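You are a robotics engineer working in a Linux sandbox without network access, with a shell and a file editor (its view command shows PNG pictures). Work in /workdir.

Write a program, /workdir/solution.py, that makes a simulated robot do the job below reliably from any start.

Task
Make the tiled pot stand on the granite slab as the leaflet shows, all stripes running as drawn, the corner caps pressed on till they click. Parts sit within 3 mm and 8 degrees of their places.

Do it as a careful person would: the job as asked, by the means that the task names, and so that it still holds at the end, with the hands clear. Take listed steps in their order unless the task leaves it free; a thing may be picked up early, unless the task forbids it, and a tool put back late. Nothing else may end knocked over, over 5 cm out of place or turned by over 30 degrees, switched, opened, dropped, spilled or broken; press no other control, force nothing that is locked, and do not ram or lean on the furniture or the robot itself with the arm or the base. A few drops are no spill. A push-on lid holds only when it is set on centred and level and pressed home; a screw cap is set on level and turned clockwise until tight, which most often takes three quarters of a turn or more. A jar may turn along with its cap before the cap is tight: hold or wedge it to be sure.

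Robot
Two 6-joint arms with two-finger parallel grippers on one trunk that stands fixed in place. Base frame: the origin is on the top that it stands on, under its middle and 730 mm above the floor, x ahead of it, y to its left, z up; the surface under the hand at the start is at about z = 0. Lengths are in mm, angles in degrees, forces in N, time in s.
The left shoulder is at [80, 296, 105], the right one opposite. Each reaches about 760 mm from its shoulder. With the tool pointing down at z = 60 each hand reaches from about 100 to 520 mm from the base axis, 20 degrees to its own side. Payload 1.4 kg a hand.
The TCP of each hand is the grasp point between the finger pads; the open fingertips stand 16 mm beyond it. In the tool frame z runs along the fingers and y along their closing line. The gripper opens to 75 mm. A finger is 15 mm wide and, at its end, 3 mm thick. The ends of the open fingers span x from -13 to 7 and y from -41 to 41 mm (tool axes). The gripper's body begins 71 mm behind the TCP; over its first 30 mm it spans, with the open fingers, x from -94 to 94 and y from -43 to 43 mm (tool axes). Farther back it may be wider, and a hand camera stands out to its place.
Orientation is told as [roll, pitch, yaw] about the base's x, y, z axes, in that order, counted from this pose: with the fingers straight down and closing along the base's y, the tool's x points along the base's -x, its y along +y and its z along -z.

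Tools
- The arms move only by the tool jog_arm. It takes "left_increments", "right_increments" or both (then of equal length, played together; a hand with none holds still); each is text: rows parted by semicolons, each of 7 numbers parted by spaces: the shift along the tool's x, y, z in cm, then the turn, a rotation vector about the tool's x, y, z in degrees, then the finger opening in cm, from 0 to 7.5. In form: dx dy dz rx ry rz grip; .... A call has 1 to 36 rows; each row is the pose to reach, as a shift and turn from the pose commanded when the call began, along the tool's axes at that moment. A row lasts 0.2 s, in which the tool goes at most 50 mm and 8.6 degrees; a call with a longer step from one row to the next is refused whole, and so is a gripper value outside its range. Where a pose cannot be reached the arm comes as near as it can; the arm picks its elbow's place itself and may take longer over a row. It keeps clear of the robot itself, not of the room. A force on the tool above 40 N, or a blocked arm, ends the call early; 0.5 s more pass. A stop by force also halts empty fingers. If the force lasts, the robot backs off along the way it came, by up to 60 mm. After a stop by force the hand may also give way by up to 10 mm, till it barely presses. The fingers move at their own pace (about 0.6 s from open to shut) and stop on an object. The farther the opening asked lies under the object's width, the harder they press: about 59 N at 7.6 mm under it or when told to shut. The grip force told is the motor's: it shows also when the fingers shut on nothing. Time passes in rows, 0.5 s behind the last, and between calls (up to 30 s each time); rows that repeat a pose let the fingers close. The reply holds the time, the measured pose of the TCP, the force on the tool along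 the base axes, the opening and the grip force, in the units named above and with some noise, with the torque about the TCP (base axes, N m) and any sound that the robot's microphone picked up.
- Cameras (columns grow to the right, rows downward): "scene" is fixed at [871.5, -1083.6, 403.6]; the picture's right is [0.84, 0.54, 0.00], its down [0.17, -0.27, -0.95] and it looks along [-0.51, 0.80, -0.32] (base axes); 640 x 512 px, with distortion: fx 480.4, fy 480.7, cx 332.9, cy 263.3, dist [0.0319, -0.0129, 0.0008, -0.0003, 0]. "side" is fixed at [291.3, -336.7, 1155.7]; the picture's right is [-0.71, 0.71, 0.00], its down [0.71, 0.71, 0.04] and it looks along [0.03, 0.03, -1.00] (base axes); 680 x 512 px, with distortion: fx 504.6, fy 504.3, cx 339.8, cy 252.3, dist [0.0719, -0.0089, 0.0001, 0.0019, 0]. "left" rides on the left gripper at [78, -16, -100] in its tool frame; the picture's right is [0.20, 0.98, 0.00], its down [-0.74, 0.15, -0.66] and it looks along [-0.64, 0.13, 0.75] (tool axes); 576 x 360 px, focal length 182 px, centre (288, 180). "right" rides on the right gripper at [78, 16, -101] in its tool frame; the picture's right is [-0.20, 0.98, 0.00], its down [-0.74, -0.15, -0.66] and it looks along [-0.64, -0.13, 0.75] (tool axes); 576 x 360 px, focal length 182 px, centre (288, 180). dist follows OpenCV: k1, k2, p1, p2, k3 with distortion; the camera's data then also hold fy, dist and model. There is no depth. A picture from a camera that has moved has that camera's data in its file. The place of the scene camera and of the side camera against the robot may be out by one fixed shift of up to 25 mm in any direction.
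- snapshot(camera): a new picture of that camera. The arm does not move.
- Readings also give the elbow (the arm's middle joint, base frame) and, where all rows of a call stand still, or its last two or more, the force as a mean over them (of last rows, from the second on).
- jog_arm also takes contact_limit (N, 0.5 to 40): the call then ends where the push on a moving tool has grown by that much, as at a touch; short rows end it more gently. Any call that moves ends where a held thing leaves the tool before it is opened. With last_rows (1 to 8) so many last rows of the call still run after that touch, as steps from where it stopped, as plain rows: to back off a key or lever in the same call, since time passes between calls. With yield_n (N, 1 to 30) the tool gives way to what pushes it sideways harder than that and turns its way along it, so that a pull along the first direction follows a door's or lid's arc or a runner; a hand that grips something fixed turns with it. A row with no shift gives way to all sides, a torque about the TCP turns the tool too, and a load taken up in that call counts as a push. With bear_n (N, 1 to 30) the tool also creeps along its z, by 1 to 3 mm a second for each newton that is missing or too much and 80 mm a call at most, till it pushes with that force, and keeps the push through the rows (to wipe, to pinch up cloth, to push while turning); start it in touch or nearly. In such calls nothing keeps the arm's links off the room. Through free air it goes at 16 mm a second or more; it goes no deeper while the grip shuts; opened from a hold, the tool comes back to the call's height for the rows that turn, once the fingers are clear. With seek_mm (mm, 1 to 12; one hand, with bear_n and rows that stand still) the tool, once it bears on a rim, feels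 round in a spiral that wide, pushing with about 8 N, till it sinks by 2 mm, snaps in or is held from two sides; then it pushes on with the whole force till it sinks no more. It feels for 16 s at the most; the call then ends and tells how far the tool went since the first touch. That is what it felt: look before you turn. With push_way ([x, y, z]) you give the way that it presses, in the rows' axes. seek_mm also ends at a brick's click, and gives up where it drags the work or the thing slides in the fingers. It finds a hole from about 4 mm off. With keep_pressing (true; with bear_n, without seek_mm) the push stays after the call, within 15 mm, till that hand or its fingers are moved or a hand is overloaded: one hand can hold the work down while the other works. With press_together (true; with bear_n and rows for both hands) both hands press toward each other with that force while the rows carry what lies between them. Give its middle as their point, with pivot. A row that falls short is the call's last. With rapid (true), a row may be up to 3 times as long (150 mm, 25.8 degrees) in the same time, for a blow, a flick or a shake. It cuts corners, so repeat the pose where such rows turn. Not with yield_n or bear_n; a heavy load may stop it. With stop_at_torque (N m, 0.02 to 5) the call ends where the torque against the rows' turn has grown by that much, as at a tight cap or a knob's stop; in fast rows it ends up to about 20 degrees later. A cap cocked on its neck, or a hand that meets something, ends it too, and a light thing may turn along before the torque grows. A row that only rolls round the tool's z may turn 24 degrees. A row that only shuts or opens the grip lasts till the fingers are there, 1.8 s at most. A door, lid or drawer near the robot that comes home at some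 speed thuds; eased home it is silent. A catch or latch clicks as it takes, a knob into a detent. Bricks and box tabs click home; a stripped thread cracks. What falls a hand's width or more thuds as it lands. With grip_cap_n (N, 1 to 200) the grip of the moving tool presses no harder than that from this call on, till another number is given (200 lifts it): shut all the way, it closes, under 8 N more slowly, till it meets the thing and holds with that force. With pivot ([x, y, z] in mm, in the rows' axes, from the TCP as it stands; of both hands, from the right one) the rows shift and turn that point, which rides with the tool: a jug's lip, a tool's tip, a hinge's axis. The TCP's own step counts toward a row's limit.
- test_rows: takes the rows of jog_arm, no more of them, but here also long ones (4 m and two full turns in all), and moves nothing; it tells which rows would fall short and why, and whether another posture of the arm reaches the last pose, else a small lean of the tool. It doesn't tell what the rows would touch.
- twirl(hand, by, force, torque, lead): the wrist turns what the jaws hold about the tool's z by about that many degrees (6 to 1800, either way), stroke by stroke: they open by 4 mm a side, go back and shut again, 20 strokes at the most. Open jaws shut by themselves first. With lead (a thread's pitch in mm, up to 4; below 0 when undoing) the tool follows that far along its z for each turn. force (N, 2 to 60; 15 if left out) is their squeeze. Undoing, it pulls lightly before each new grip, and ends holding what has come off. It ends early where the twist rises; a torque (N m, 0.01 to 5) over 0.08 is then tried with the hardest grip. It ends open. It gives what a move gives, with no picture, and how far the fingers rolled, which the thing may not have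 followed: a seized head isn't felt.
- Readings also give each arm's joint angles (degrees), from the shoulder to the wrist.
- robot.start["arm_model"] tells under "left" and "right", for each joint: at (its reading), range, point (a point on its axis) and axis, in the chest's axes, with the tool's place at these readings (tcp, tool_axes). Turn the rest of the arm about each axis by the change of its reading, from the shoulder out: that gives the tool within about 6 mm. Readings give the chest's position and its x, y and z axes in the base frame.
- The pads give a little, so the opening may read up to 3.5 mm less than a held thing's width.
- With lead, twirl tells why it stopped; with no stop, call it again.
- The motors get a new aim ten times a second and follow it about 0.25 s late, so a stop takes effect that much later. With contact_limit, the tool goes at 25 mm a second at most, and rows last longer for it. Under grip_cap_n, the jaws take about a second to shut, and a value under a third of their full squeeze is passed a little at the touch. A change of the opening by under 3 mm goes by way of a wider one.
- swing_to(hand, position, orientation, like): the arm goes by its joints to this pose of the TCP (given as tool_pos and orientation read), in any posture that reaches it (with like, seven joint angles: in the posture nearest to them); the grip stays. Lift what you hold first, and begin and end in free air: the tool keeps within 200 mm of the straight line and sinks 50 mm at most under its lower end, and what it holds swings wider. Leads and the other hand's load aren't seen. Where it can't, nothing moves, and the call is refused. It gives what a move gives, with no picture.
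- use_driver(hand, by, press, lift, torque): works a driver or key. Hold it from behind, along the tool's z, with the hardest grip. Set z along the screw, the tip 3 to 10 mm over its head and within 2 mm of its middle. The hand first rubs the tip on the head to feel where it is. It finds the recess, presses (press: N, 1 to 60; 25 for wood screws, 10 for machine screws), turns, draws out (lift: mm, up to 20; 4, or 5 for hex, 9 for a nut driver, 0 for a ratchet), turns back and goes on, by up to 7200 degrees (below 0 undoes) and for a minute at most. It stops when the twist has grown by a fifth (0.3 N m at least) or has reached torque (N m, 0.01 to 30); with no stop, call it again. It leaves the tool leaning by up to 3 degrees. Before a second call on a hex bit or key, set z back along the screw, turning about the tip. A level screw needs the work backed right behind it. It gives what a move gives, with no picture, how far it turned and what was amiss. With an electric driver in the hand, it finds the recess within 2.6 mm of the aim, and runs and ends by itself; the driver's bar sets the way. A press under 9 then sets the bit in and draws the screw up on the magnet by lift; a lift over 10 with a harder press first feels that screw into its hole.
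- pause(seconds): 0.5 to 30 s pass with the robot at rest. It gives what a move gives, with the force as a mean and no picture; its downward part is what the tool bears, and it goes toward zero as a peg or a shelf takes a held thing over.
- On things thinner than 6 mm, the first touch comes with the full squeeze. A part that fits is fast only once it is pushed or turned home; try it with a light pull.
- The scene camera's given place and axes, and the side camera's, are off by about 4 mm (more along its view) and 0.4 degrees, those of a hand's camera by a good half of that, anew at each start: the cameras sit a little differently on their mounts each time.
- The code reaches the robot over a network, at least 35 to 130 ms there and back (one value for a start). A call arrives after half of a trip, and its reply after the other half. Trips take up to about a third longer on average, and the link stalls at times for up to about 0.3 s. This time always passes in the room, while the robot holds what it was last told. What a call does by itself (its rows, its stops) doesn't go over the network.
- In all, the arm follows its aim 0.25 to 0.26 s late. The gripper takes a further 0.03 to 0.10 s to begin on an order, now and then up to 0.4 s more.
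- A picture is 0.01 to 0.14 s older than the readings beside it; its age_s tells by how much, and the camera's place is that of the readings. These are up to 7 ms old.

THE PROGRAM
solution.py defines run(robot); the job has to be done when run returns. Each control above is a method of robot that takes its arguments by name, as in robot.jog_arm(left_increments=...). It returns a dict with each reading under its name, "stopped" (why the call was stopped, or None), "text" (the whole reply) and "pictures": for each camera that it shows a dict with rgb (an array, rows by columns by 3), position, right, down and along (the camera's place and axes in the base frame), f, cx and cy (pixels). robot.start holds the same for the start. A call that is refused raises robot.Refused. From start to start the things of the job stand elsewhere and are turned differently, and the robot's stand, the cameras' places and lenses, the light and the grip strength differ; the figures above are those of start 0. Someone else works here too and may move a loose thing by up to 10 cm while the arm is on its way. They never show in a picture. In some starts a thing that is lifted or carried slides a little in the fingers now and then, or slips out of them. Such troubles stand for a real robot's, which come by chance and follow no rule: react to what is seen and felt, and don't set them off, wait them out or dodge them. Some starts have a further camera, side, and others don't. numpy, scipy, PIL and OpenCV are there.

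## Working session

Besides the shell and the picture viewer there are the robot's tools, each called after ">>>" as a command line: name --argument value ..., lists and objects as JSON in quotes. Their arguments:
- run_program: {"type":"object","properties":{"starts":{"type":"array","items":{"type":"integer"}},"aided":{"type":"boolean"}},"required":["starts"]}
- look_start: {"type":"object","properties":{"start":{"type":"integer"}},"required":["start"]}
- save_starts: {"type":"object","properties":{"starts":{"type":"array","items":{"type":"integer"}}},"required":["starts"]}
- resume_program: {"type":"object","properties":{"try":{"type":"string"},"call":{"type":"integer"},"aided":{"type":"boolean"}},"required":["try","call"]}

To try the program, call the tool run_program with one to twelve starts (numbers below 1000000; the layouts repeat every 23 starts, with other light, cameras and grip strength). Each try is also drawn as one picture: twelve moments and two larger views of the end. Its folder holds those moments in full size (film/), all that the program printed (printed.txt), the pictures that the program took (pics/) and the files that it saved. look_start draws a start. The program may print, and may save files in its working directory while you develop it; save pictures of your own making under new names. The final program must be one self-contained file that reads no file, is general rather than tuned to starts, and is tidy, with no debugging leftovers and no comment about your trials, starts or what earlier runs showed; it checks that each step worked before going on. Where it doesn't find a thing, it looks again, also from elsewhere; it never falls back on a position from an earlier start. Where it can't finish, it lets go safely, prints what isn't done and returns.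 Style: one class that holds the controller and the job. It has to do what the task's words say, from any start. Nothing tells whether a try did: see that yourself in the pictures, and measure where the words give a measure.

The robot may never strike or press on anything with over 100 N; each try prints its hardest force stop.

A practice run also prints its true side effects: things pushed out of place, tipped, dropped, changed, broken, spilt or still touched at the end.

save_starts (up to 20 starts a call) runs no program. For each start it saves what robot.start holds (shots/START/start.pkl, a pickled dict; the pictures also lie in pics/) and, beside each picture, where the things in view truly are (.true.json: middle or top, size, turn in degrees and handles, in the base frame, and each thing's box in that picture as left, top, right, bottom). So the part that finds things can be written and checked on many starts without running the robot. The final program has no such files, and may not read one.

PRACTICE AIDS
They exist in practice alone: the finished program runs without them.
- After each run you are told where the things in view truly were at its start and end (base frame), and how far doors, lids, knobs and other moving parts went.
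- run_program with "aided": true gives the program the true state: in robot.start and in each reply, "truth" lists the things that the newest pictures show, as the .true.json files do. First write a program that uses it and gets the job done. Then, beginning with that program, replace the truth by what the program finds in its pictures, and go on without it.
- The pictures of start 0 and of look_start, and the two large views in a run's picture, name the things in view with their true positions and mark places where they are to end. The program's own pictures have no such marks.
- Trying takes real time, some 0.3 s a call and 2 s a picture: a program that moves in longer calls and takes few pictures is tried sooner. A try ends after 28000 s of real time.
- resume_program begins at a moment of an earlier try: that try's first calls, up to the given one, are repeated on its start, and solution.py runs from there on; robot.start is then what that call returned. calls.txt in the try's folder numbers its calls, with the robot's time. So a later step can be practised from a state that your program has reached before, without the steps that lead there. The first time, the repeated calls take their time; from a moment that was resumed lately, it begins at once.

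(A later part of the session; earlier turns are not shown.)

```bash
cd /workdir/dev; ls; wc -l src/*.py harness.py; cat src/a_head.py
```

```text
__pycache__
a.png
b.png
build.sh
c.png
cal.pkl
close.pkl
det.pkl
f1.py
fits0.pkl
fits1.pkl
h.py
harness.py
kin.py
leaf.pkl
mont.py
off.py
slabv.pkl
src
sub.py
t1.py
t10.py
t11.py
t12.py
t13.py
t14.py
t15.py
t16.py
t17.py
t18.py
t19.py
t2.py
t20.py
t21.py
t22.py
t23.py
t24.py
t3.py
t4.py
t5.py
t6.py
t7.py
t8.py
t9.py
v0.py
x_blind.py
x_survey.py
  468 src/a_head.py
  351 src/b_vision.py
  198 src/d_motion.py
  267 src/e_look.py
  140 src/f_plan.py
  358 src/g_work.py
   41 harness.py
 1823 total
"""Assembles the tiled pot stand: corner caps, edge strips, centre tile, grey tiles, cream tiles.

Lengths are in mm, angles in degrees.  Poses are 4 x 4 matrices; a part's frame lies in the
middle of its underside, with x along its stripes or its length.
"""
import itertools
from contextlib import suppress
from functools import lru_cache
from types import SimpleNamespace as Record

import cv2
import numpy as np
from scipy.spatial.transform import Rotation

cv2.setNumThreads(1)

# ---------------------------------------------------------------------------- the kit
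SLAB_HALF, SLAB_BOTTOM, SLAB_TOP, PIN_TOP = 102.0, 3.0, 16.0, 24.0
PITCH, RIB_WIDTH, RIB_HEIGHT, BEVEL = 52.0, 2.5, 5.0, 0.5
BORDER, DOWEL, HOLE_RADIUS = 90.0, 50.0, 3.6
THICKNESS = 11.0
STEPS = ("cap", "strip", "centre", "grey", "cream")
NAMES = {"cap": "corner cap", "strip": "edge strip", "centre": "centre tile",
         "grey": "grey tile", "cream": "cream tile"}
TILES = ("centre", "grey", "cream")
HALF = {"cap": (9.0, 9.0), "strip": (78.0, 9.0), "centre": (24.0, 24.0),
        "grey": (24.0, 24.0), "cream": (24.0, 24.0)}
# One quarter of the pattern as (x, y, direction); the rest follows by quarter turns.
QUARTER = {"cap": (BORDER, BORDER, 0), "strip": (0, BORDER, 0), "centre": (0, 0, 0),
           "grey": (0, PITCH, 0), "cream": (PITCH, PITCH, 0)}
# The tiles' bands from the middle outward, as (outer limit, brightness).
BANDS = {"centre": ((7.0, .45), (9.7, 1), (15.0, .45), (19.5, 1), (24, .45)),
         "grey": ((2.9, .35), (7.2, .5), (14.4, 1), (18.0, .5), (21.0, .8), (24, .5)),
         "cream": ((3.6, .55), (8.8, 1), (10.8, .8), (14.2, 1), (19.2, .65), (24, 1))}
TABLE_SHADE = 0.3
# Each kind's range of warmth and of brightness against the table.
COLOURS = {"cap": (0.15, 1, 0.6, 9), "strip": (0.05, 0.5, 0.5, 1.6), "centre": (0, 0.5, 1.2, 9),
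           "grey": (-0.12, 0.12, 1.2, 9), "cream": (-0.05, 0.25, 1.4, 9)}
LEAFLET_HALF, LEAFLET_LENGTH, LEAFLET_LEAN, WALL_GAP = 210.0, 297.0, 60.0, 145.0

# ---------------------------------------------------------------------------- the robot
SIDES = {"left": 1, "right": -1}
JOINT_MIN = np.array([-148, -88, 16, -88, 2, -118.0])
JOINT_MAX = np.array([173, 118, 175, 88, 178, 118.0])
FRICTION = np.array([0.25, 0.65, 0.6, 0.55, 0.55, 0.38])     # lag of a sliding joint
# An arm's model: joint offsets, sag, shift and turn of its foot, shift and turn of its camera.
MODEL = np.array([0.0] * 6 + [0, 0.3, 0.6, 0.45, -0.43, 0] + [0, 0, 0, 0, -0.6, 0] + [0] * 6)
MODEL_SPREAD = np.array([1.5, 1.5, 2, 3, 3, 2, 0.01, 0.15, 0.6, 0.3, 0.2, 0.01,
                         12, 8, 5, 0.5, 0.6, 0.3, 0.7, 0.7, 0.7, 0.3, 0.3, 0.3])
FOLDED = np.array([35, -10, 105, 84, 90, 0.0])
OPEN = 75.0
CARRY_HEIGHT = 48.0
TILTS = (0, 12, -12, 22, -24, 31, 39, 46)       # of the fingers about their closing line
DEPTH = {"cap": 7.0, "strip": 6.5, "centre": 5.8, "grey": 5.8, "cream": 5.3}     # of the grip
TIP, TIP_BACK, TIP_FRONT = 16.0, -6.0, 4.5     # the corners with which a finger first touches
FOCUS, MIDDLE, PICTURE = 181.8, np.array([287.5, 179.5]), (360, 576)
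# A finger's sections from tip to root as (z, x of its back, x of its front, thickness).
FINGER = ((14, -6.5, 5.7, 2.8), (-13, -27.3, 5.7, 7.7), (-47, -49, 5.7, 22), (-66, -63, 10, 24))
# Balls (x, y, z, radius) that cover upper arm, forearm, wrist and gripper in their frames.
BALLS = tuple(np.array(balls, float) for balls in (
    [(0, 0, z, 48) for z in (0, 66, 132, 198, 264)],
    [(-30, 0, 25, 45)] + [(-60, 0, z, 40) for z in (65, 110, 155, 200)],
    [(0, 0, 0, 44), (0, 0, 74, 42)],
    [(-44, 0, -125, 38), (35, 0, -118, 22), (80, 0, -106, 24)]
    + [(x, y, -84, 26) for x in (-12, -70) for y in (-34, 0, 34)]))
# Balls that cover the mast and the arms' feet.
TRUNK = np.array([(0, 0, z, 55) for z in range(0, 600, 50)]
                 + [(60, y, z, 50) for y in (300, -300) for z in (10, 55)], float)

# Colour channels in which an edge is brighter on a known side.
LIGHT, BRASS, ANY = np.full(3, 1 / 3), np.array([0.55, 0, -0.85]), np.zeros(3)


# ---------------------------------------------------------------------------- geometry
def shift(x=0.0, y=0.0, z=0.0):
    pose = np.eye(4)
    pose[:3, 3] = x, y, z
    return pose


def spin(axis, angle):
    """Turn (or array of turns) about coordinate axis 0, 1 or 2."""
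    angle = np.radians(angle)
    pose = np.zeros(np.shape(angle) + (4, 4))
    i, j = (axis + 1) % 3, (axis + 2) % 3
    pose[..., axis, axis] = pose[..., 3, 3] = 1
    pose[..., i, i] = pose[..., j, j] = np.cos(angle)
    pose[..., j, i] = np.sin(angle)
    pose[..., i, j] = -pose[..., j, i]
    return pose


def flat(x, y, yaw, z=0.0):
    return shift(x, y, z) @ spin(2, yaw)


def heading(pose):
    return np.degrees(np.arctan2(pose[..., 1, 0], pose[..., 0, 0]))


def lean(pose):
    return np.degrees(np.arccos(np.clip(pose[2, 2], -1, 1)))


def levelled(pose, z):
    return flat(pose[0, 3], pose[1, 3], heading(pose), z)


def from_vector(vector):
    """Pose from a shift and a rotation vector."""
    pose = shift(*vector[:3])
    pose[:3, :3] = cv2.Rodrigues(np.radians(np.array(vector[3:6], float)))[0]
    return pose


def to_vector(pose):
    turn = Rotation.from_matrix(pose[..., :3, :3]).as_rotvec(degrees=True)
    return np.concatenate([pose[..., :3, 3], turn], axis=-1)


def inverse(pose):
    return np.linalg.inv(pose)


def carry(pose, points):
    """Points of a frame (or of an array of frames) in its parent's coordinates."""
    return points @ np.swapaxes(pose[..., :3, :3], -1, -2) + pose[..., None, :3, 3]


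def length(vectors):
    return np.sqrt(np.sum(np.square(vectors), axis=-1))


def wrap(angle, period=360.0):
    return (angle + period / 2) % period - period / 2


def box_distance(points, pose, half):
    """Signed distance of points from a box that stands on the xy plane of its frame."""
    out = np.abs(carry(inverse(pose), points) - (0, 0, half[2])) - half
    return length(np.maximum(out, 0)) + np.minimum(out.max(axis=-1), 0)


def segment_distance(points, start, end):
    along = end - start
    part = np.clip(np.sum((points - start) * along, -1) / np.sum(along * along, -1), 0, 1)
    return length(points - start - part[..., None] * along)


def leaflet_distance(points, leaflet):
    """Signed distance from the leaning leaflet and the wall behind it.

    The leaflet's frame lies in the middle of its foot, with x toward the wall.
    """
    x, y, z = np.moveaxis(carry(inverse(leaflet), points), -1, 0)
    slope = np.radians(LEAFLET_LEAN)
    front = z * np.cos(slope) - x * np.sin(slope)
    beside = np.maximum(np.abs(y) - LEAFLET_HALF, z - LEAFLET_LENGTH * np.sin(slope))
    return np.minimum(np.maximum(front, beside), WALL_GAP - x)


def half_size(kind):
    return np.array([*HALF[kind], THICKNESS / 2])


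def outline(kind):
    """Points round the underside of a part."""
    x, y = HALF[kind]
    return np.array([(a, b, 0) for a in np.linspace(-x, x, 2 + int(x // 16)) for b in (-y, 0, y)])


def overlap(first, second):
    """Whether two parts claim the same piece of table."""
    return any(box_distance(carry(a.pose, 0.8 * outline(a.kind) + (0, 0, THICKNESS / 2)), b.pose,
                            half_size(b.kind)).min() < 0
               for a, b in ((first, second), (second, first)))


def width(kind):
    return 2 * HALF[kind][1]


# ---------------------------------------------------------------------------- kinematics
def links(side, q):
    """Frames of upper arm, forearm, wrist and tool for joint angles q, from the shoulder."""
    q = np.moveaxis(np.asarray(q, float), -1, 0)
    upper = spin(2, -side * q[0]) @ shift(x=20) @ spin(1, q[1])
    fore = upper @ shift(z=264) @ spin(1, q[2])
    wrist = fore @ shift(x=-60, z=245) @ spin(1, q[3])
    tool = (wrist @ shift(z=74) @ spin(0, side * (90 - q[4])) @ spin(2, -side * q[5])
            @ shift(x=44, z=166.3))
    return upper, fore, wrist, tool


def to_polar(q):
    """Joint angles with the three pitch joints told as wrist radius, height and pitch."""
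    upper, fore = np.radians(q[..., 1]), np.radians(q[..., 1] + q[..., 2])
    polar = np.array(q, float)
    polar[..., 1] = 264 * np.sin(upper) + 245 * np.sin(fore) - 60 * np.cos(fore)
    polar[..., 2] = 264 * np.cos(upper) + 245 * np.cos(fore) + 60 * np.sin(fore)
    polar[..., 3] = q[..., 1:4].sum(axis=-1)
    return polar


def from_polar(polar):
    """The inverse of to_polar; not a number where the wrist is out of reach."""
    radius, height, fore = polar[..., 1], polar[..., 2], np.hypot(60, 245)
    cosine = (radius ** 2 + height ** 2 - 264 ** 2 - fore ** 2) / (2 * 264 * fore)
    bend = np.arccos(np.where(np.abs(cosine) <= 1, cosine, np.nan))
    q = np.array(polar, float)
    q[..., 1] = np.degrees(np.arctan2(radius, height)
                           - np.arctan2(fore * np.sin(bend), 264 + fore * np.cos(bend)))
    q[..., 2] = np.degrees(bend + np.arctan2(60, 245))
    q[..., 3] = polar[..., 3] - q[..., 1] - q[..., 2]
    return q


def solve_joints(side, tool):
    """Joint angles for a tool pose that is told from the shoulder."""
    hub = (tool @ shift(x=-44, z=-166.3))[..., :3, 3]
    azimuth = np.degrees(np.arctan2(hub[..., 1], hub[..., 0]))
    axes = spin(2, -azimuth) @ tool
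    pitch = np.arctan2(axes[..., 0, 2], axes[..., 2, 2]) % (2 * np.pi)
    return from_polar(np.stack([
        -side * azimuth, length(hub[..., :2]) - 20 - 74 * np.sin(pitch),
        hub[..., 2] - 74 * np.cos(pitch), np.degrees(pitch),
        90 + side * np.degrees(np.arcsin(np.clip(axes[..., 1, 2], -1, 1))),
        -side * np.degrees(np.arctan2(axes[..., 1, 0], axes[..., 1, 1]))], axis=-1))


def joint_room(q):
    """Degrees to the nearest joint limit; negative where out of range or reach."""
    return np.nan_to_num(np.minimum(q - JOINT_MIN, JOINT_MAX - q).min(axis=-1), nan=-99)


def joint_errors(q, model):
    """What the joints truly stand beyond their readings: offsets and sag under weight."""
    pitch = np.radians(np.cumsum(q[..., 1:4], axis=-1))
    wrist = np.sin(pitch[..., 2])
    fore = np.sin(pitch[..., 1] - 0.24) + 0.3 * wrist
    sag = np.stack([0 * wrist, 1.3 * np.sin(pitch[..., 0]) + fore, fore, wrist,
                    np.cos(np.radians(q[..., 4])) * np.cos(pitch[..., 2]), 0 * wrist], axis=-1)
    return model[:6] + model[6:12] * sag


def camera_mount(side):
    axes = np.array([[0.2029 * side, -0.7385, -0.6429], [0.9792, 0.1531 * side, 0.1332 * side],
                     [0.0, -0.6566, 0.7543]])
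    mount = shift(78.14, -16.25 * side, -100.66)
    mount[:3, :3] = Rotation.from_matrix(axes).as_matrix()
    return mount


def shoulder(side):
    return shift(60, 300 * side, 105)


def reached(arm, q):
    """Where the links of an arm truly are when its joints read q."""
    return [arm.base @ frame for frame in links(arm.side, q + joint_errors(q, arm.model))]


def tool_pose(arm, q):
    return reached(arm, q)[3]


def joints_for(arm, pose):
    """The readings at which the tool truly has this pose."""
    true = solve_joints(arm.side, inverse(arm.base) @ pose)
    return true - joint_errors(true - joint_errors(true, arm.model), arm.model)


def set_model(arm, model):
    arm.model = model
    arm.base = shoulder(arm.side) @ from_vector(model[12:18])
    arm.mount = shift(z=TIP) @ from_vector(model[18:24]) @ shift(z=-TIP) @ arm.finger_mount


def lookout_postures():
    """An even spread of postures from which a hand camera overlooks the table."""
    low, high = (-125, 190, 170, 130, 65, -112), (100, 480, 330, 190, 115, 112)
    postures = from_polar(np.random.default_rng(0).uniform(low, high, (5500, 6)))
    tips = shoulder(1) @ links(1, postures)[3] @ shift(z=TIP)
    return postures[(joint_room(postures) > 3) & (tips[:, 2, 3] > 85)]


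def finger_corners(opening):
    """Corners in the tool frame, by finger, section and corner."""
    return np.array([[[(x, sign * (opening / 2 + y), z) for x in (back, front) for y in (0, thick)]
                      for z, back, front, thick in FINGER] for sign in (1, -1)])


def arm_balls(arm, q):
    """Centres and radii of the balls that cover an arm but for its fingers."""
    balls = [part.copy() for part in BALLS]
    balls[3][1:3, 1] = -arm.side * np.array([8, 16])
    centres = [carry(frame, part[:, :3]) for frame, part in zip(reached(arm, q), balls)]
    return np.concatenate(centres, axis=-2), np.concatenate(balls)[:, 3]


def paced(side, path, step, turn):
    """Picks rows from a dense joint path so that the tool starts and stops softly."""
    tools = links(side, path)[3]
    moves = to_vector(inverse(tools[:-1]) @ tools[1:])
    effort = np.maximum(length(moves[:, :3]) / step, length(moves[:, 3:]) / turn) + 1e-9
    effort = np.r_[0, np.cumsum(effort)]
    speed = np.ones(int(effort[-1] + 3))
    speed[[1, -2]], speed[[0, -1]] = 0.7, 0.3
    marks = np.cumsum(speed) / speed.sum() * effort[-1]
    return np.stack([np.interp(marks, effort, joint) for joint in path.T], axis=1)


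def between(corners, count=16):
    """A dense path of straight legs through the given corners."""
    legs = [np.linspace(a, b, count, endpoint=False) for a, b in zip(corners, corners[1:])]
    return np.concatenate(legs + [[corners[-1]]])


def finger_skin(opening):
    """Points that lie densely on the fingers' long edges, in the tool frame."""
    corners = finger_corners(opening)
    edges = [np.linspace(corners[:, k], corners[:, k + 1], 5) for k in range(len(FINGER) - 1)]
    return np.reshape(edges, (-1, 3))


def symmetries(kind):
    """The turns that leave a part looking the same."""
    return spin(2, np.arange(0.0, 360, {"cap": 20, "centre": 90}.get(kind, 180)))


@lru_cache(None)
def grasps(kind):
    """The ways to hold a part: the tool's poses in its frame, and what each one costs."""
    poses, costs = [], []
    yaws = range(0, 360, {"cap": 20, "strip": 180}.get(kind, 90))
    for yaw, tilt, along in itertools.product(yaws, TILTS, (0, 28, -28, 62, -62)):
        if along and kind != "strip":
            continue
        tool = spin(2, yaw) @ spin(1, 180 - tilt)
        anchor = np.clip((TIP_BACK + TIP_FRONT) / 2 + tilt / 7.5, TIP_BACK, TIP_FRONT)
        tips = carry(tool, np.array([(x, 0, TIP) for x in (anchor, TIP_BACK, TIP_FRONT)]))
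        height = THICKNESS - DEPTH[kind] - 0.045 * abs(tilt) - tips[:, 2].min()
        poses.append(shift(along - tips[0, 0], -tips[0, 1], height) @ tool)
        costs.append((tilt / 22) ** 2 + (along / 30) ** 2)
    return np.array(poses), np.array(costs)


@lru_cache(None)
def pokes():
    """The ways to set the shut fingertips on the middle of a part, and what each one costs."""
    ways = list(itertools.product(range(0, 360, 15), (0, 20, -20, 35, -35, 46, -46, 53, -53, 59, -59)))
    poses = [shift(z=THICKNESS + FINGER[0][3] * abs(np.sin(np.radians(tilt))))
             @ spin(2, yaw) @ spin(0, tilt) @ spin(1, 180) @ shift(z=-TIP) for yaw, tilt in ways]
    return np.array(poses), np.array([(tilt / 15) ** 2 for _, tilt in ways])


# ---------------------------------------------------------------------------- pictures
def project(points):
    """Pixels of points in camera coordinates; points behind it land far outside."""
    depth = points[..., 2:]
    return np.where(depth > 5, points[..., :2] / np.maximum(depth, 5) * FOCUS + MIDDLE, -1e3)


def sample(image, pixels):
    pixels = np.clip(pixels, -1e3, 2e3).astype(np.float32)
    grid = pixels.reshape(len(pixels), -1, 2)
    values = cv2.remap(image, grid, None, cv2.INTER_LINEAR, borderMode=cv2.BORDER_CONSTANT)
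    return values.reshape(pixels.shape[:-1] + image.shape[2:])


def fill_hull(mask, pixels, value):
    hull = cv2.convexHull(np.clip(pixels, -3e3, 3e3).astype(np.float32))
    cv2.fillConvexPoly(mask, np.round(hull).astype(np.int32), value)


def straight_edge(start, end, dark_side, channel=LIGHT, spacing=3.0):
    """Samples of an edge, one per row: point, tangent, way to its dark side, channel."""
    start, end = np.array(start, float), np.array(end, float)
    count = max(2, int(length(end - start) / spacing) + 1)
    rest = np.r_[(end - start) / length(end - start), dark_side, channel]
    return np.c_[np.linspace(start, end, count), np.tile(rest, (count, 1))]


def round_edge(centre, radius, angles, outward, channel):
    way = np.c_[np.cos(angles), np.sin(angles), 0 * angles]
    return np.c_[centre + radius * way, np.cross((0, 0, 1), way), outward * way,
                 np.tile(channel, (len(angles), 1))]


def moved_edges(pose, edges):
    turn = pose[:3, :3].T
    return np.c_[carry(pose, edges[:, :3]), edges[:, 3:6] @ turn, edges[:, 6:9] @ turn,
                 edges[:, 9:]]


def hidden(eye, points, pose, half):
    """Which points a box hides from the eye."""
    local = inverse(pose @ shift(z=THICKNESS / 2))
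    start = carry(local, eye[None])
    ray = carry(local, points) - start
    ray[np.abs(ray) < 1e-9] = 1e-9
    near, far = (-half - start) / ray, (half - start) / ray
    enter, leave = np.minimum(near, far).max(axis=1), np.maximum(near, far).min(axis=1)
    return (enter < leave) & (enter < 1) & (leave > 0)


def find_edges(view, pose, edges, reach):
    """Looks across each edge sample for the true edge, up to reach pixels away.

    Returns the samples that can be seen, the pixels found, their normals and whether found.
    """
    points = carry(pose, edges[:, :3])
    pixels = project(points)
    seen = sample(view.clear, pixels) > 0.99
    if not seen.any():
        return edges[seen], pixels[seen], pixels[seen], seen[seen]
    edges, points, pixels = edges[seen], points[seen], pixels[seen]
    tangent = project(points + 0.1 * edges[:, 3:6] @ pose[:3, :3].T) - pixels
    tangent /= length(tangent)[:, None] + 1e-12
    normal = tangent[:, ::-1] * (-1, 1)
    dark = project(points + 0.1 * edges[:, 6:9] @ pose[:3, :3].T) - pixels
    normal *= np.where(np.sum(dark * normal, 1) < 0, -1, 1)[:, None]
    offsets = np.arange(-reach - 1, reach + 1.01, 0.5)
    track = pixels[:, None] + normal[:, None] * offsets[:, None]
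    profile = sum(sample(view.image, track + k * tangent[:, None]) for k in (-0.8, 0, 0.8)) / 3
    step = profile[:, :-3] - profile[:, 3:]
    offsets = offsets[:-3] + 0.75
    grey = step.mean(axis=2)
    unsigned = np.sqrt(grey ** 2 + 2 * np.sum((step - grey[..., None]) ** 2, axis=2))
    strength = np.where(edges[:, 9:12].any(axis=1)[:, None],
                        np.einsum("nkc,nc->nk", step, edges[:, 9:12]), unsigned)
    peak = (strength[:, 1:-1] >= strength[:, :-2]) & (strength[:, 1:-1] > strength[:, 2:])
    rating = peak * strength[:, 1:-1] / (1 + (offsets[1:-1] / reach) ** 2)
    best, rows = rating.argmax(axis=1) + 1, np.arange(len(edges))
    before, top, after = (strength[rows, best + k] for k in (-1, 0, 1))
    fine = np.clip(0.5 * (after - before) / np.maximum(2 * top - before - after, 1e-6), -1, 1)
    found = (rating.max(axis=1) > 0) & (top > 4)
    return edges, pixels + normal * (offsets[best] + 0.5 * fine)[:, None], normal, found


def fit_pose(view, prior, samples, spread, reaches=(5, 3, 2, 1.5), start=None):
    """Refines a thing's pose in the camera's frame so that its edges meet the picture's.

    spread is how far the pose may change, along and about the thing's own axes.  Blur moves
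    all edges alike toward their dark side; that swell is found along with the pose.
    """
    stiffness = np.diag(1 / np.square(np.r_[spread, 0.1]))
    pose, swell = prior if start is None else start, 0.0
    for reach in reaches:
        edges, pixels, normal, found = find_edges(view, pose, samples, reach)
        if found.sum() < 6:
            return Record(pose=prior, count=0, share=0.0)
        points, pixels, normal = edges[found, :3], pixels[found], normal[found]
        for scale in (reach / 2, reach / 3, reach / 4):
            seen = carry(pose, points)
            miss = np.sum((project(seen) - pixels) * normal, axis=1) + swell
            slope = np.c_[normal, -np.sum(normal * seen[:, :2], 1) / seen[:, 2]]
            slope = slope * FOCUS / seen[:, 2:] @ pose[:3, :3]
            jacobian = np.c_[slope, np.radians(np.cross(points, slope)), np.ones(len(miss))]
            weighted = jacobian.T / (1 + (miss / scale) ** 2) / 0.5 ** 2
            information = weighted @ jacobian + stiffness
            pull = weighted @ miss + stiffness @ np.r_[to_vector(inverse(prior) @ pose), swell]
            change = -np.linalg.solve(information, pull)
            pose, swell = pose @ from_vector(change), swell + change[6]
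    found[found] = np.abs(miss) < 0.8
    view.swell = swell  #dbg
    return Record(pose=pose, count=found.sum(), share=found.mean(), edges=edges, met=found,
                  information=information[:6, :6])
```

```bash
cd /workdir/dev; cat src/d_motion.py; cat harness.py; cat build.sh
```

```text
# ---------------------------------------------------------------------------- the job
class PotStandBuilder:
    """Sees through the hand cameras, steers both arms by their joints and does the job."""

    def __init__(self, robot):
        self.robot = robot
        self.arms = [Record(name=name, side=side, finger_mount=camera_mount(side), grip=OPEN,
                            lag=np.array([FRICTION, FRICTION]), held=None, sights=[], rest=FOLDED,
                            unsure=True)
                     for name, side in SIDES.items()]
        self.clicks = 0                           # caps that have snapped on and stayed on
        self.lost = None                          # where a part last left the fingers
        self.read(robot.start)
        for arm in self.arms:
            set_model(arm, MODEL)
            arm.command = arm.q.copy()
        self.slab = self.leaflet = None
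        self.slab_places, self.misfit = [], 0.0
        self.lookouts = lookout_postures()
        self.parts, self.placed = [], []          # loose in the world's frame, in the slab's
        self.slots = [Record(kind=kind, pose=spin(2, turn) @ flat(*place, SLAB_TOP), failures=0)
                      for kind, place in QUARTER.items()
                      for turn in range(0, 1 if kind == "centre" else 360, 90)]
        x, y = np.meshgrid(np.arange(-120.0, 860, 30), np.arange(-990.0, 991, 30))
        self.ground = np.c_[x.ravel(), y.ravel(), np.full(x.size, THICKNESS)]
        self.seen, self.interest = np.zeros(len(self.ground)), np.ones(len(self.ground))
        self.active, self.failed_picks = self.arms[0], []

    # ------------------------------------------------------------------------ moving
    def other(self, arm):
        return self.arms[arm is self.arms[0]]

    def read(self, reply):
        for arm in self.arms:
            tool = shift(*reply[arm.name + "_tool_pos"])
            tool[:3, :3] = Rotation.from_euler(
                "xyz", reply[arm.name + "_orientation"], degrees=True).as_matrix()
            arm.q = solve_joints(arm.side, inverse(shoulder(arm.side)) @ tool @ spin(1, 180))
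            arm.angles = list(reply[arm.name + "_joint angles"])
            arm.opening = reply[arm.name + "_gripper_width"]
            arm.force = np.array(reply[arm.name + "_ft_force"])
            if arm.held is not None and arm.opening < width(arm.held.kind) - 4.5:
                debug("LOST", arm.held.kind, arm.opening, tool[:3, 3])  #dbg
                self.lost, arm.held = tool_pose(arm, arm.q) @ arm.held.pose, None
        heard = str(reply.get("heard"))
        self.clicks += heard.count("snap") - heard.count("pop")
        if reply.get("heard"): debug("heard", heard, self.clicks)  #dbg
        return reply

    def settle(self, arm):
        """Commands the present posture outright, so that the command is known exactly."""
        arm.command = arm.q.copy()
        tool = shoulder(arm.side) @ links(arm.side, arm.command)[3] @ spin(1, 180)
        turn = Rotation.from_matrix(tool[:3, :3]).as_euler("xyz", degrees=True)
        with suppress(self.robot.Refused):
            reply = self.read(self.robot.swing_to(hand=arm.name, position=tool[:3, 3].tolist(),
                                                  orientation=turn.tolist(), like=arm.angles))
            arm.unsure = bool(reply["stopped"])

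    def play(self, arm, postures, grips=None, **options):
        """Commands one posture a row; tells whether all rows were played without a stop."""
        grips = np.full(len(postures), arm.grip) if grips is None else np.array(grips)
        for first in range(0, len(postures), 36):
            batch = postures[first:first + 36]
            steps = to_vector(inverse(links(arm.side, arm.command)[3]) @ links(arm.side, batch)[3])
            rows = np.c_[steps[:, :3] / 10, steps[:, 3:], grips[first:first + 36] / 10]
            text = ";".join(" ".join(f"{value:.4f}" for value in row) for row in rows)
            try:
                reply = self.read(self.robot.jog_arm(**{arm.name + "_increments": text}, **options))
            except self.robot.Refused:
                return False
            if reply["stopped"] or options or any("out of reach" in key for key in reply):
                debug("stopped", arm.name, reply["stopped"], [k + ":" + str(reply[k]) for k in reply if "reach" in k or "seek" in k])  #dbg
                arm.command, arm.unsure = arm.q.copy(), True
                return False
            arm.command = batch[-1].copy()
        return True

    def clearance(self, arm, q, grip=None, held=None, other_q=None):
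        """How far an arm in these postures stays from table, trunk, leaflet and other arm."""
        centres, radii = arm_balls(arm, q)
        floor = (centres[..., 2] - radii).min(axis=-1)
        tips = finger_corners(arm.grip if grip is None else grip).reshape(-1, 3)
        if held is not None:
            tips = np.vstack([tips, carry(held.pose, outline(held.kind))])
        centres = np.concatenate([centres, carry(tool_pose(arm, q), tips)], axis=-2)
        radii = np.r_[radii, np.zeros(len(tips))]
        others, sizes = arm_balls(self.other(arm), self.other(arm).q if other_q is None else other_q)
        others, sizes = np.vstack([others, TRUNK[:, :3]]), np.r_[sizes, TRUNK[:, 3]]
        outer = len(BALLS[0]) + 2
        gaps = length(centres[..., outer:, None, :] - others) - radii[outer:, None] - sizes
        room = np.minimum(floor, gaps.min(axis=(-1, -2)))
        if self.leaflet is not None:
            room = np.minimum(room, (leaflet_distance(centres, self.leaflet) - radii).min(axis=-1))
        return room

    def lowest(self, arm, q):
        """Height of the lowest point of the arm, the fingers and what they hold."""
        tips = finger_corners(arm.grip).reshape(-1, 3)
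        if arm.held is not None:
            tips = np.vstack([tips, carry(arm.held.pose, outline(arm.held.kind))])
        centres, radii = arm_balls(arm, q)
        return np.minimum(carry(tool_pose(arm, q), tips)[..., 2].min(axis=-1),
                          (centres[..., 2] - radii + 8).min(axis=-1))

    def route(self, arm, goal, margin=20):
        """A free joint path to the goal, drawn in and raised as far as needed, or None."""
        ends = np.array([arm.command, goal])
        margin = min(margin, self.clearance(arm, ends, held=arm.held).min() - 2)
        floor = min(CARRY_HEIGHT - 8, self.lowest(arm, ends).min() - 2)
        ends = to_polar(ends)
        for radius, rise, upright in itertools.product((600, 340, 270, 205), (0, 35, 80), (0, 1)):
            via = ends.copy()
            via[:, 1] = np.minimum(via[:, 1], radius)
            if upright:
                via[:, 2:5] = to_polar(FOLDED)[2:5] - (50, 0, 0)
            via[:, 2] += rise
            path = from_polar(between([ends[0], *via, ends[1]], 24))
            if (joint_room(path).min() > 0 and self.lowest(arm, path).min() >= floor
                    and self.clearance(arm, path, held=arm.held).min() >= margin):
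                return path
        return None

    def follow(self, arm, path):
        """Runs along a joint path; tells whether the arm got to its end."""
        played = self.play(arm, paced(arm.side, path, 36, 7.5))
        miss = to_vector(inverse(tool_pose(arm, arm.q)) @ tool_pose(arm, arm.command))
        if not played or length(miss[:3]) > 20 or length(miss[3:]) > 4:
            debug("follow short", arm.q - path[-1])  #dbg
            arm.unsure = True
            return False
        return True

    def travel(self, arm, goal, margin=20):
        """Moves through free air to a posture; tells whether the arm got there."""
        self.rise(arm, CARRY_HEIGHT - 6, 8)
        if arm.unsure:
            self.settle(arm)
        path = self.route(arm, goal, margin)
        if path is None: debug("no route", arm.name, arm.command, goal)  #dbg
        return path is not None and self.follow(arm, path)

    def lags(self, arm, way):
        """How far the joints trail their commands while they slide in these ways (+1, -1, 0)."""
        return way * arm.lag[(way < 0).astype(int), np.arange(6)]

    def line(self, arm, start, move, step):
        """Postures that carry the tool along a line, as far as its joints allow, led by their lag."""
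        parts = np.linspace(0, 1, int(length(move) / step) + 2)
        path = joints_for(arm, np.array([shift(*part * np.array(move)) @ start for part in parts]))
        path = path[np.cumprod(joint_room(path) > -1.5, dtype=bool)]
        if len(path) < 2:
            return np.zeros((0, 6))
        slope = np.gradient(path, length(move) * parts[1], axis=0)
        return path + self.lags(arm, np.sign(slope) * (np.abs(slope) > 0.015))

    def rise(self, arm, height=CARRY_HEIGHT, slack=1):
        """Lifts straight up till the lowest point of hand and load is at that height."""
        lift = height - self.lowest(arm, arm.q)
        if lift > slack:
            path = self.line(arm, tool_pose(arm, arm.q), (0, 0, lift), 2.5)
            self.play(arm, np.vstack([arm.q, path[:3], path[4:-1:4], path[-1:]]))

    def descend(self, arm, pose, height, push=0.0):
        """Comes down on a pose with every joint sliding a known way, so that its lag is known.

        The run-up lies height above the pose; the command ends push below it.
        """
        if arm.unsure:
            self.rise(arm)
            self.settle(arm)
        heights = np.r_[np.linspace(height, 0, int(height / 3) + 2), -push]
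        path = joints_for(arm, np.array([shift(z=z) @ pose for z in heights]))
        if joint_room(path).min() < -1.5:
            return False
        way = np.where(path[-2] < path[0] - 0.1, -1, 1)
        lag, run_up = self.lags(arm, way), way * np.clip(1.0 - np.abs(path[-2] - path[0]), 0.3, 1)
        tool = tool_pose(arm, arm.q)
        lift = pose[2, 3] + height - tool[2, 3]
        rows = np.vstack([arm.command, *self.line(arm, tool, (0, 0, lift), 5)[:99 * (lift > 3)]])
        lead = paced(arm.side, between([rows[-1], path[0] - run_up - lag]), 12, 5)
        rows = np.vstack([rows[1:], lead, path[0] - run_up + lag, path[0] - run_up / 2 + lag,
                          path + lag])
        if not self.play(arm, rows):
            return False
        debug("descend", way * (path[-2] - arm.q), arm.lag[(way < 0).astype(int), np.arange(6)], arm.force)  #dbg
        if not push and arm.force[2] < 3.5:
            back = (way < 0).astype(int), np.arange(6)
            arm.lag[back] = np.clip(arm.lag[back] + 0.6 * way * (path[-2] - arm.q), -0.3, 1.3)
        return True

    def set_grip(self, arm, opening):
        """Eases off whatever the arm presses on, then moves the fingers."""
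        grips = [arm.grip] * 2 + [opening] * 2
        arm.grip = opening
        self.play(arm, np.array([arm.q] * 4), grips)

# ======================= dev harness
import pickle as _pk, time as _time, traceback as _tb, os as _os
np.set_printoptions(precision=2, suppress=True, linewidth=200)
_DBG = Record(n=0, file=None, log=[], clock=0)
def debug(*a):
    line = f"[{_DBG.n}] " + " ".join(f"{x:.2f}" if isinstance(x, float) else str(x) for x in a)
    if _DBG.file: _DBG.file.write(line + "\n"); _DBG.file.flush()
    else: print(line)
class Logged:
    def __init__(s, robot):
        s.r = robot; s.Refused = robot.Refused; s.start = robot.start; s.f = open('log.pk', 'wb')
        _DBG.file = open('debug.txt', 'w'); s.put('start', {}, robot.start)
    def put(s, n, k, r):
        if isinstance(r, dict):
            r = dict(r); r['pictures'] = {c: {a: (cv2.imencode('.png', b)[1] if a == 'rgb' else b) for a, b in p.items()} for c, p in r.get('pictures', {}).items()}
        _pk.dump((n, k, r), s.f); s.f.flush()
    def __getattr__(s, n):
        def f(**k):
            _DBG.n += 1
            try: r = getattr(s.r, n)(**k)
            except s.Refused as e:
                s.put(n, k, str(e)); debug('refused', n, str(e)[:200]); raise
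            s.put(n, k, r); return r
        return f
def keep(job, name):
    if _DBG.file: _pk.dump({k: v for k, v in job.__dict__.items() if k != 'robot'}, open(f'state_{name}.pk', 'wb'))
def upgrade(j):
    for k, v in dict(clicks=0, lost=None, interest=np.ones(2211)).items(): j.__dict__.setdefault(k, v)
    for a in j.arms: a.__dict__.setdefault('unsure', True)
    j.lookouts = lookout_postures()
def restore(job, path):
    r = job.robot; job.__dict__.update(_pk.load(open(path, 'rb'))); job.robot = r; job.__dict__.pop('views', None); upgrade(job)
    if 'clock' in r.start: job.read(r.start)
    for a in job.arms: a.unsure = True
def main(job): job.work()
def run(robot):
    job = PotStandBuilder(Logged(robot)); t = _time.process_time()
    try: main(job)
    except Exception: print(_tb.format_exc()[-700:]); debug(_tb.format_exc())
    keep(job, 'end'); debug('cpu', _time.process_time() - t)
#!/bin/bash
# build.sh [final] [extra dev file]
cd /workdir/dev
if [ "$1" = final ]; then cat src/*.py | grep -v '#dbg' > ../solution.py
else (cat src/*.py; echo; cat harness.py; [ -n "$1" ] && cat "$1") > ../solution.py; fi
python3 -m py_compile ../solution.py && wc -l ../solution.py
```

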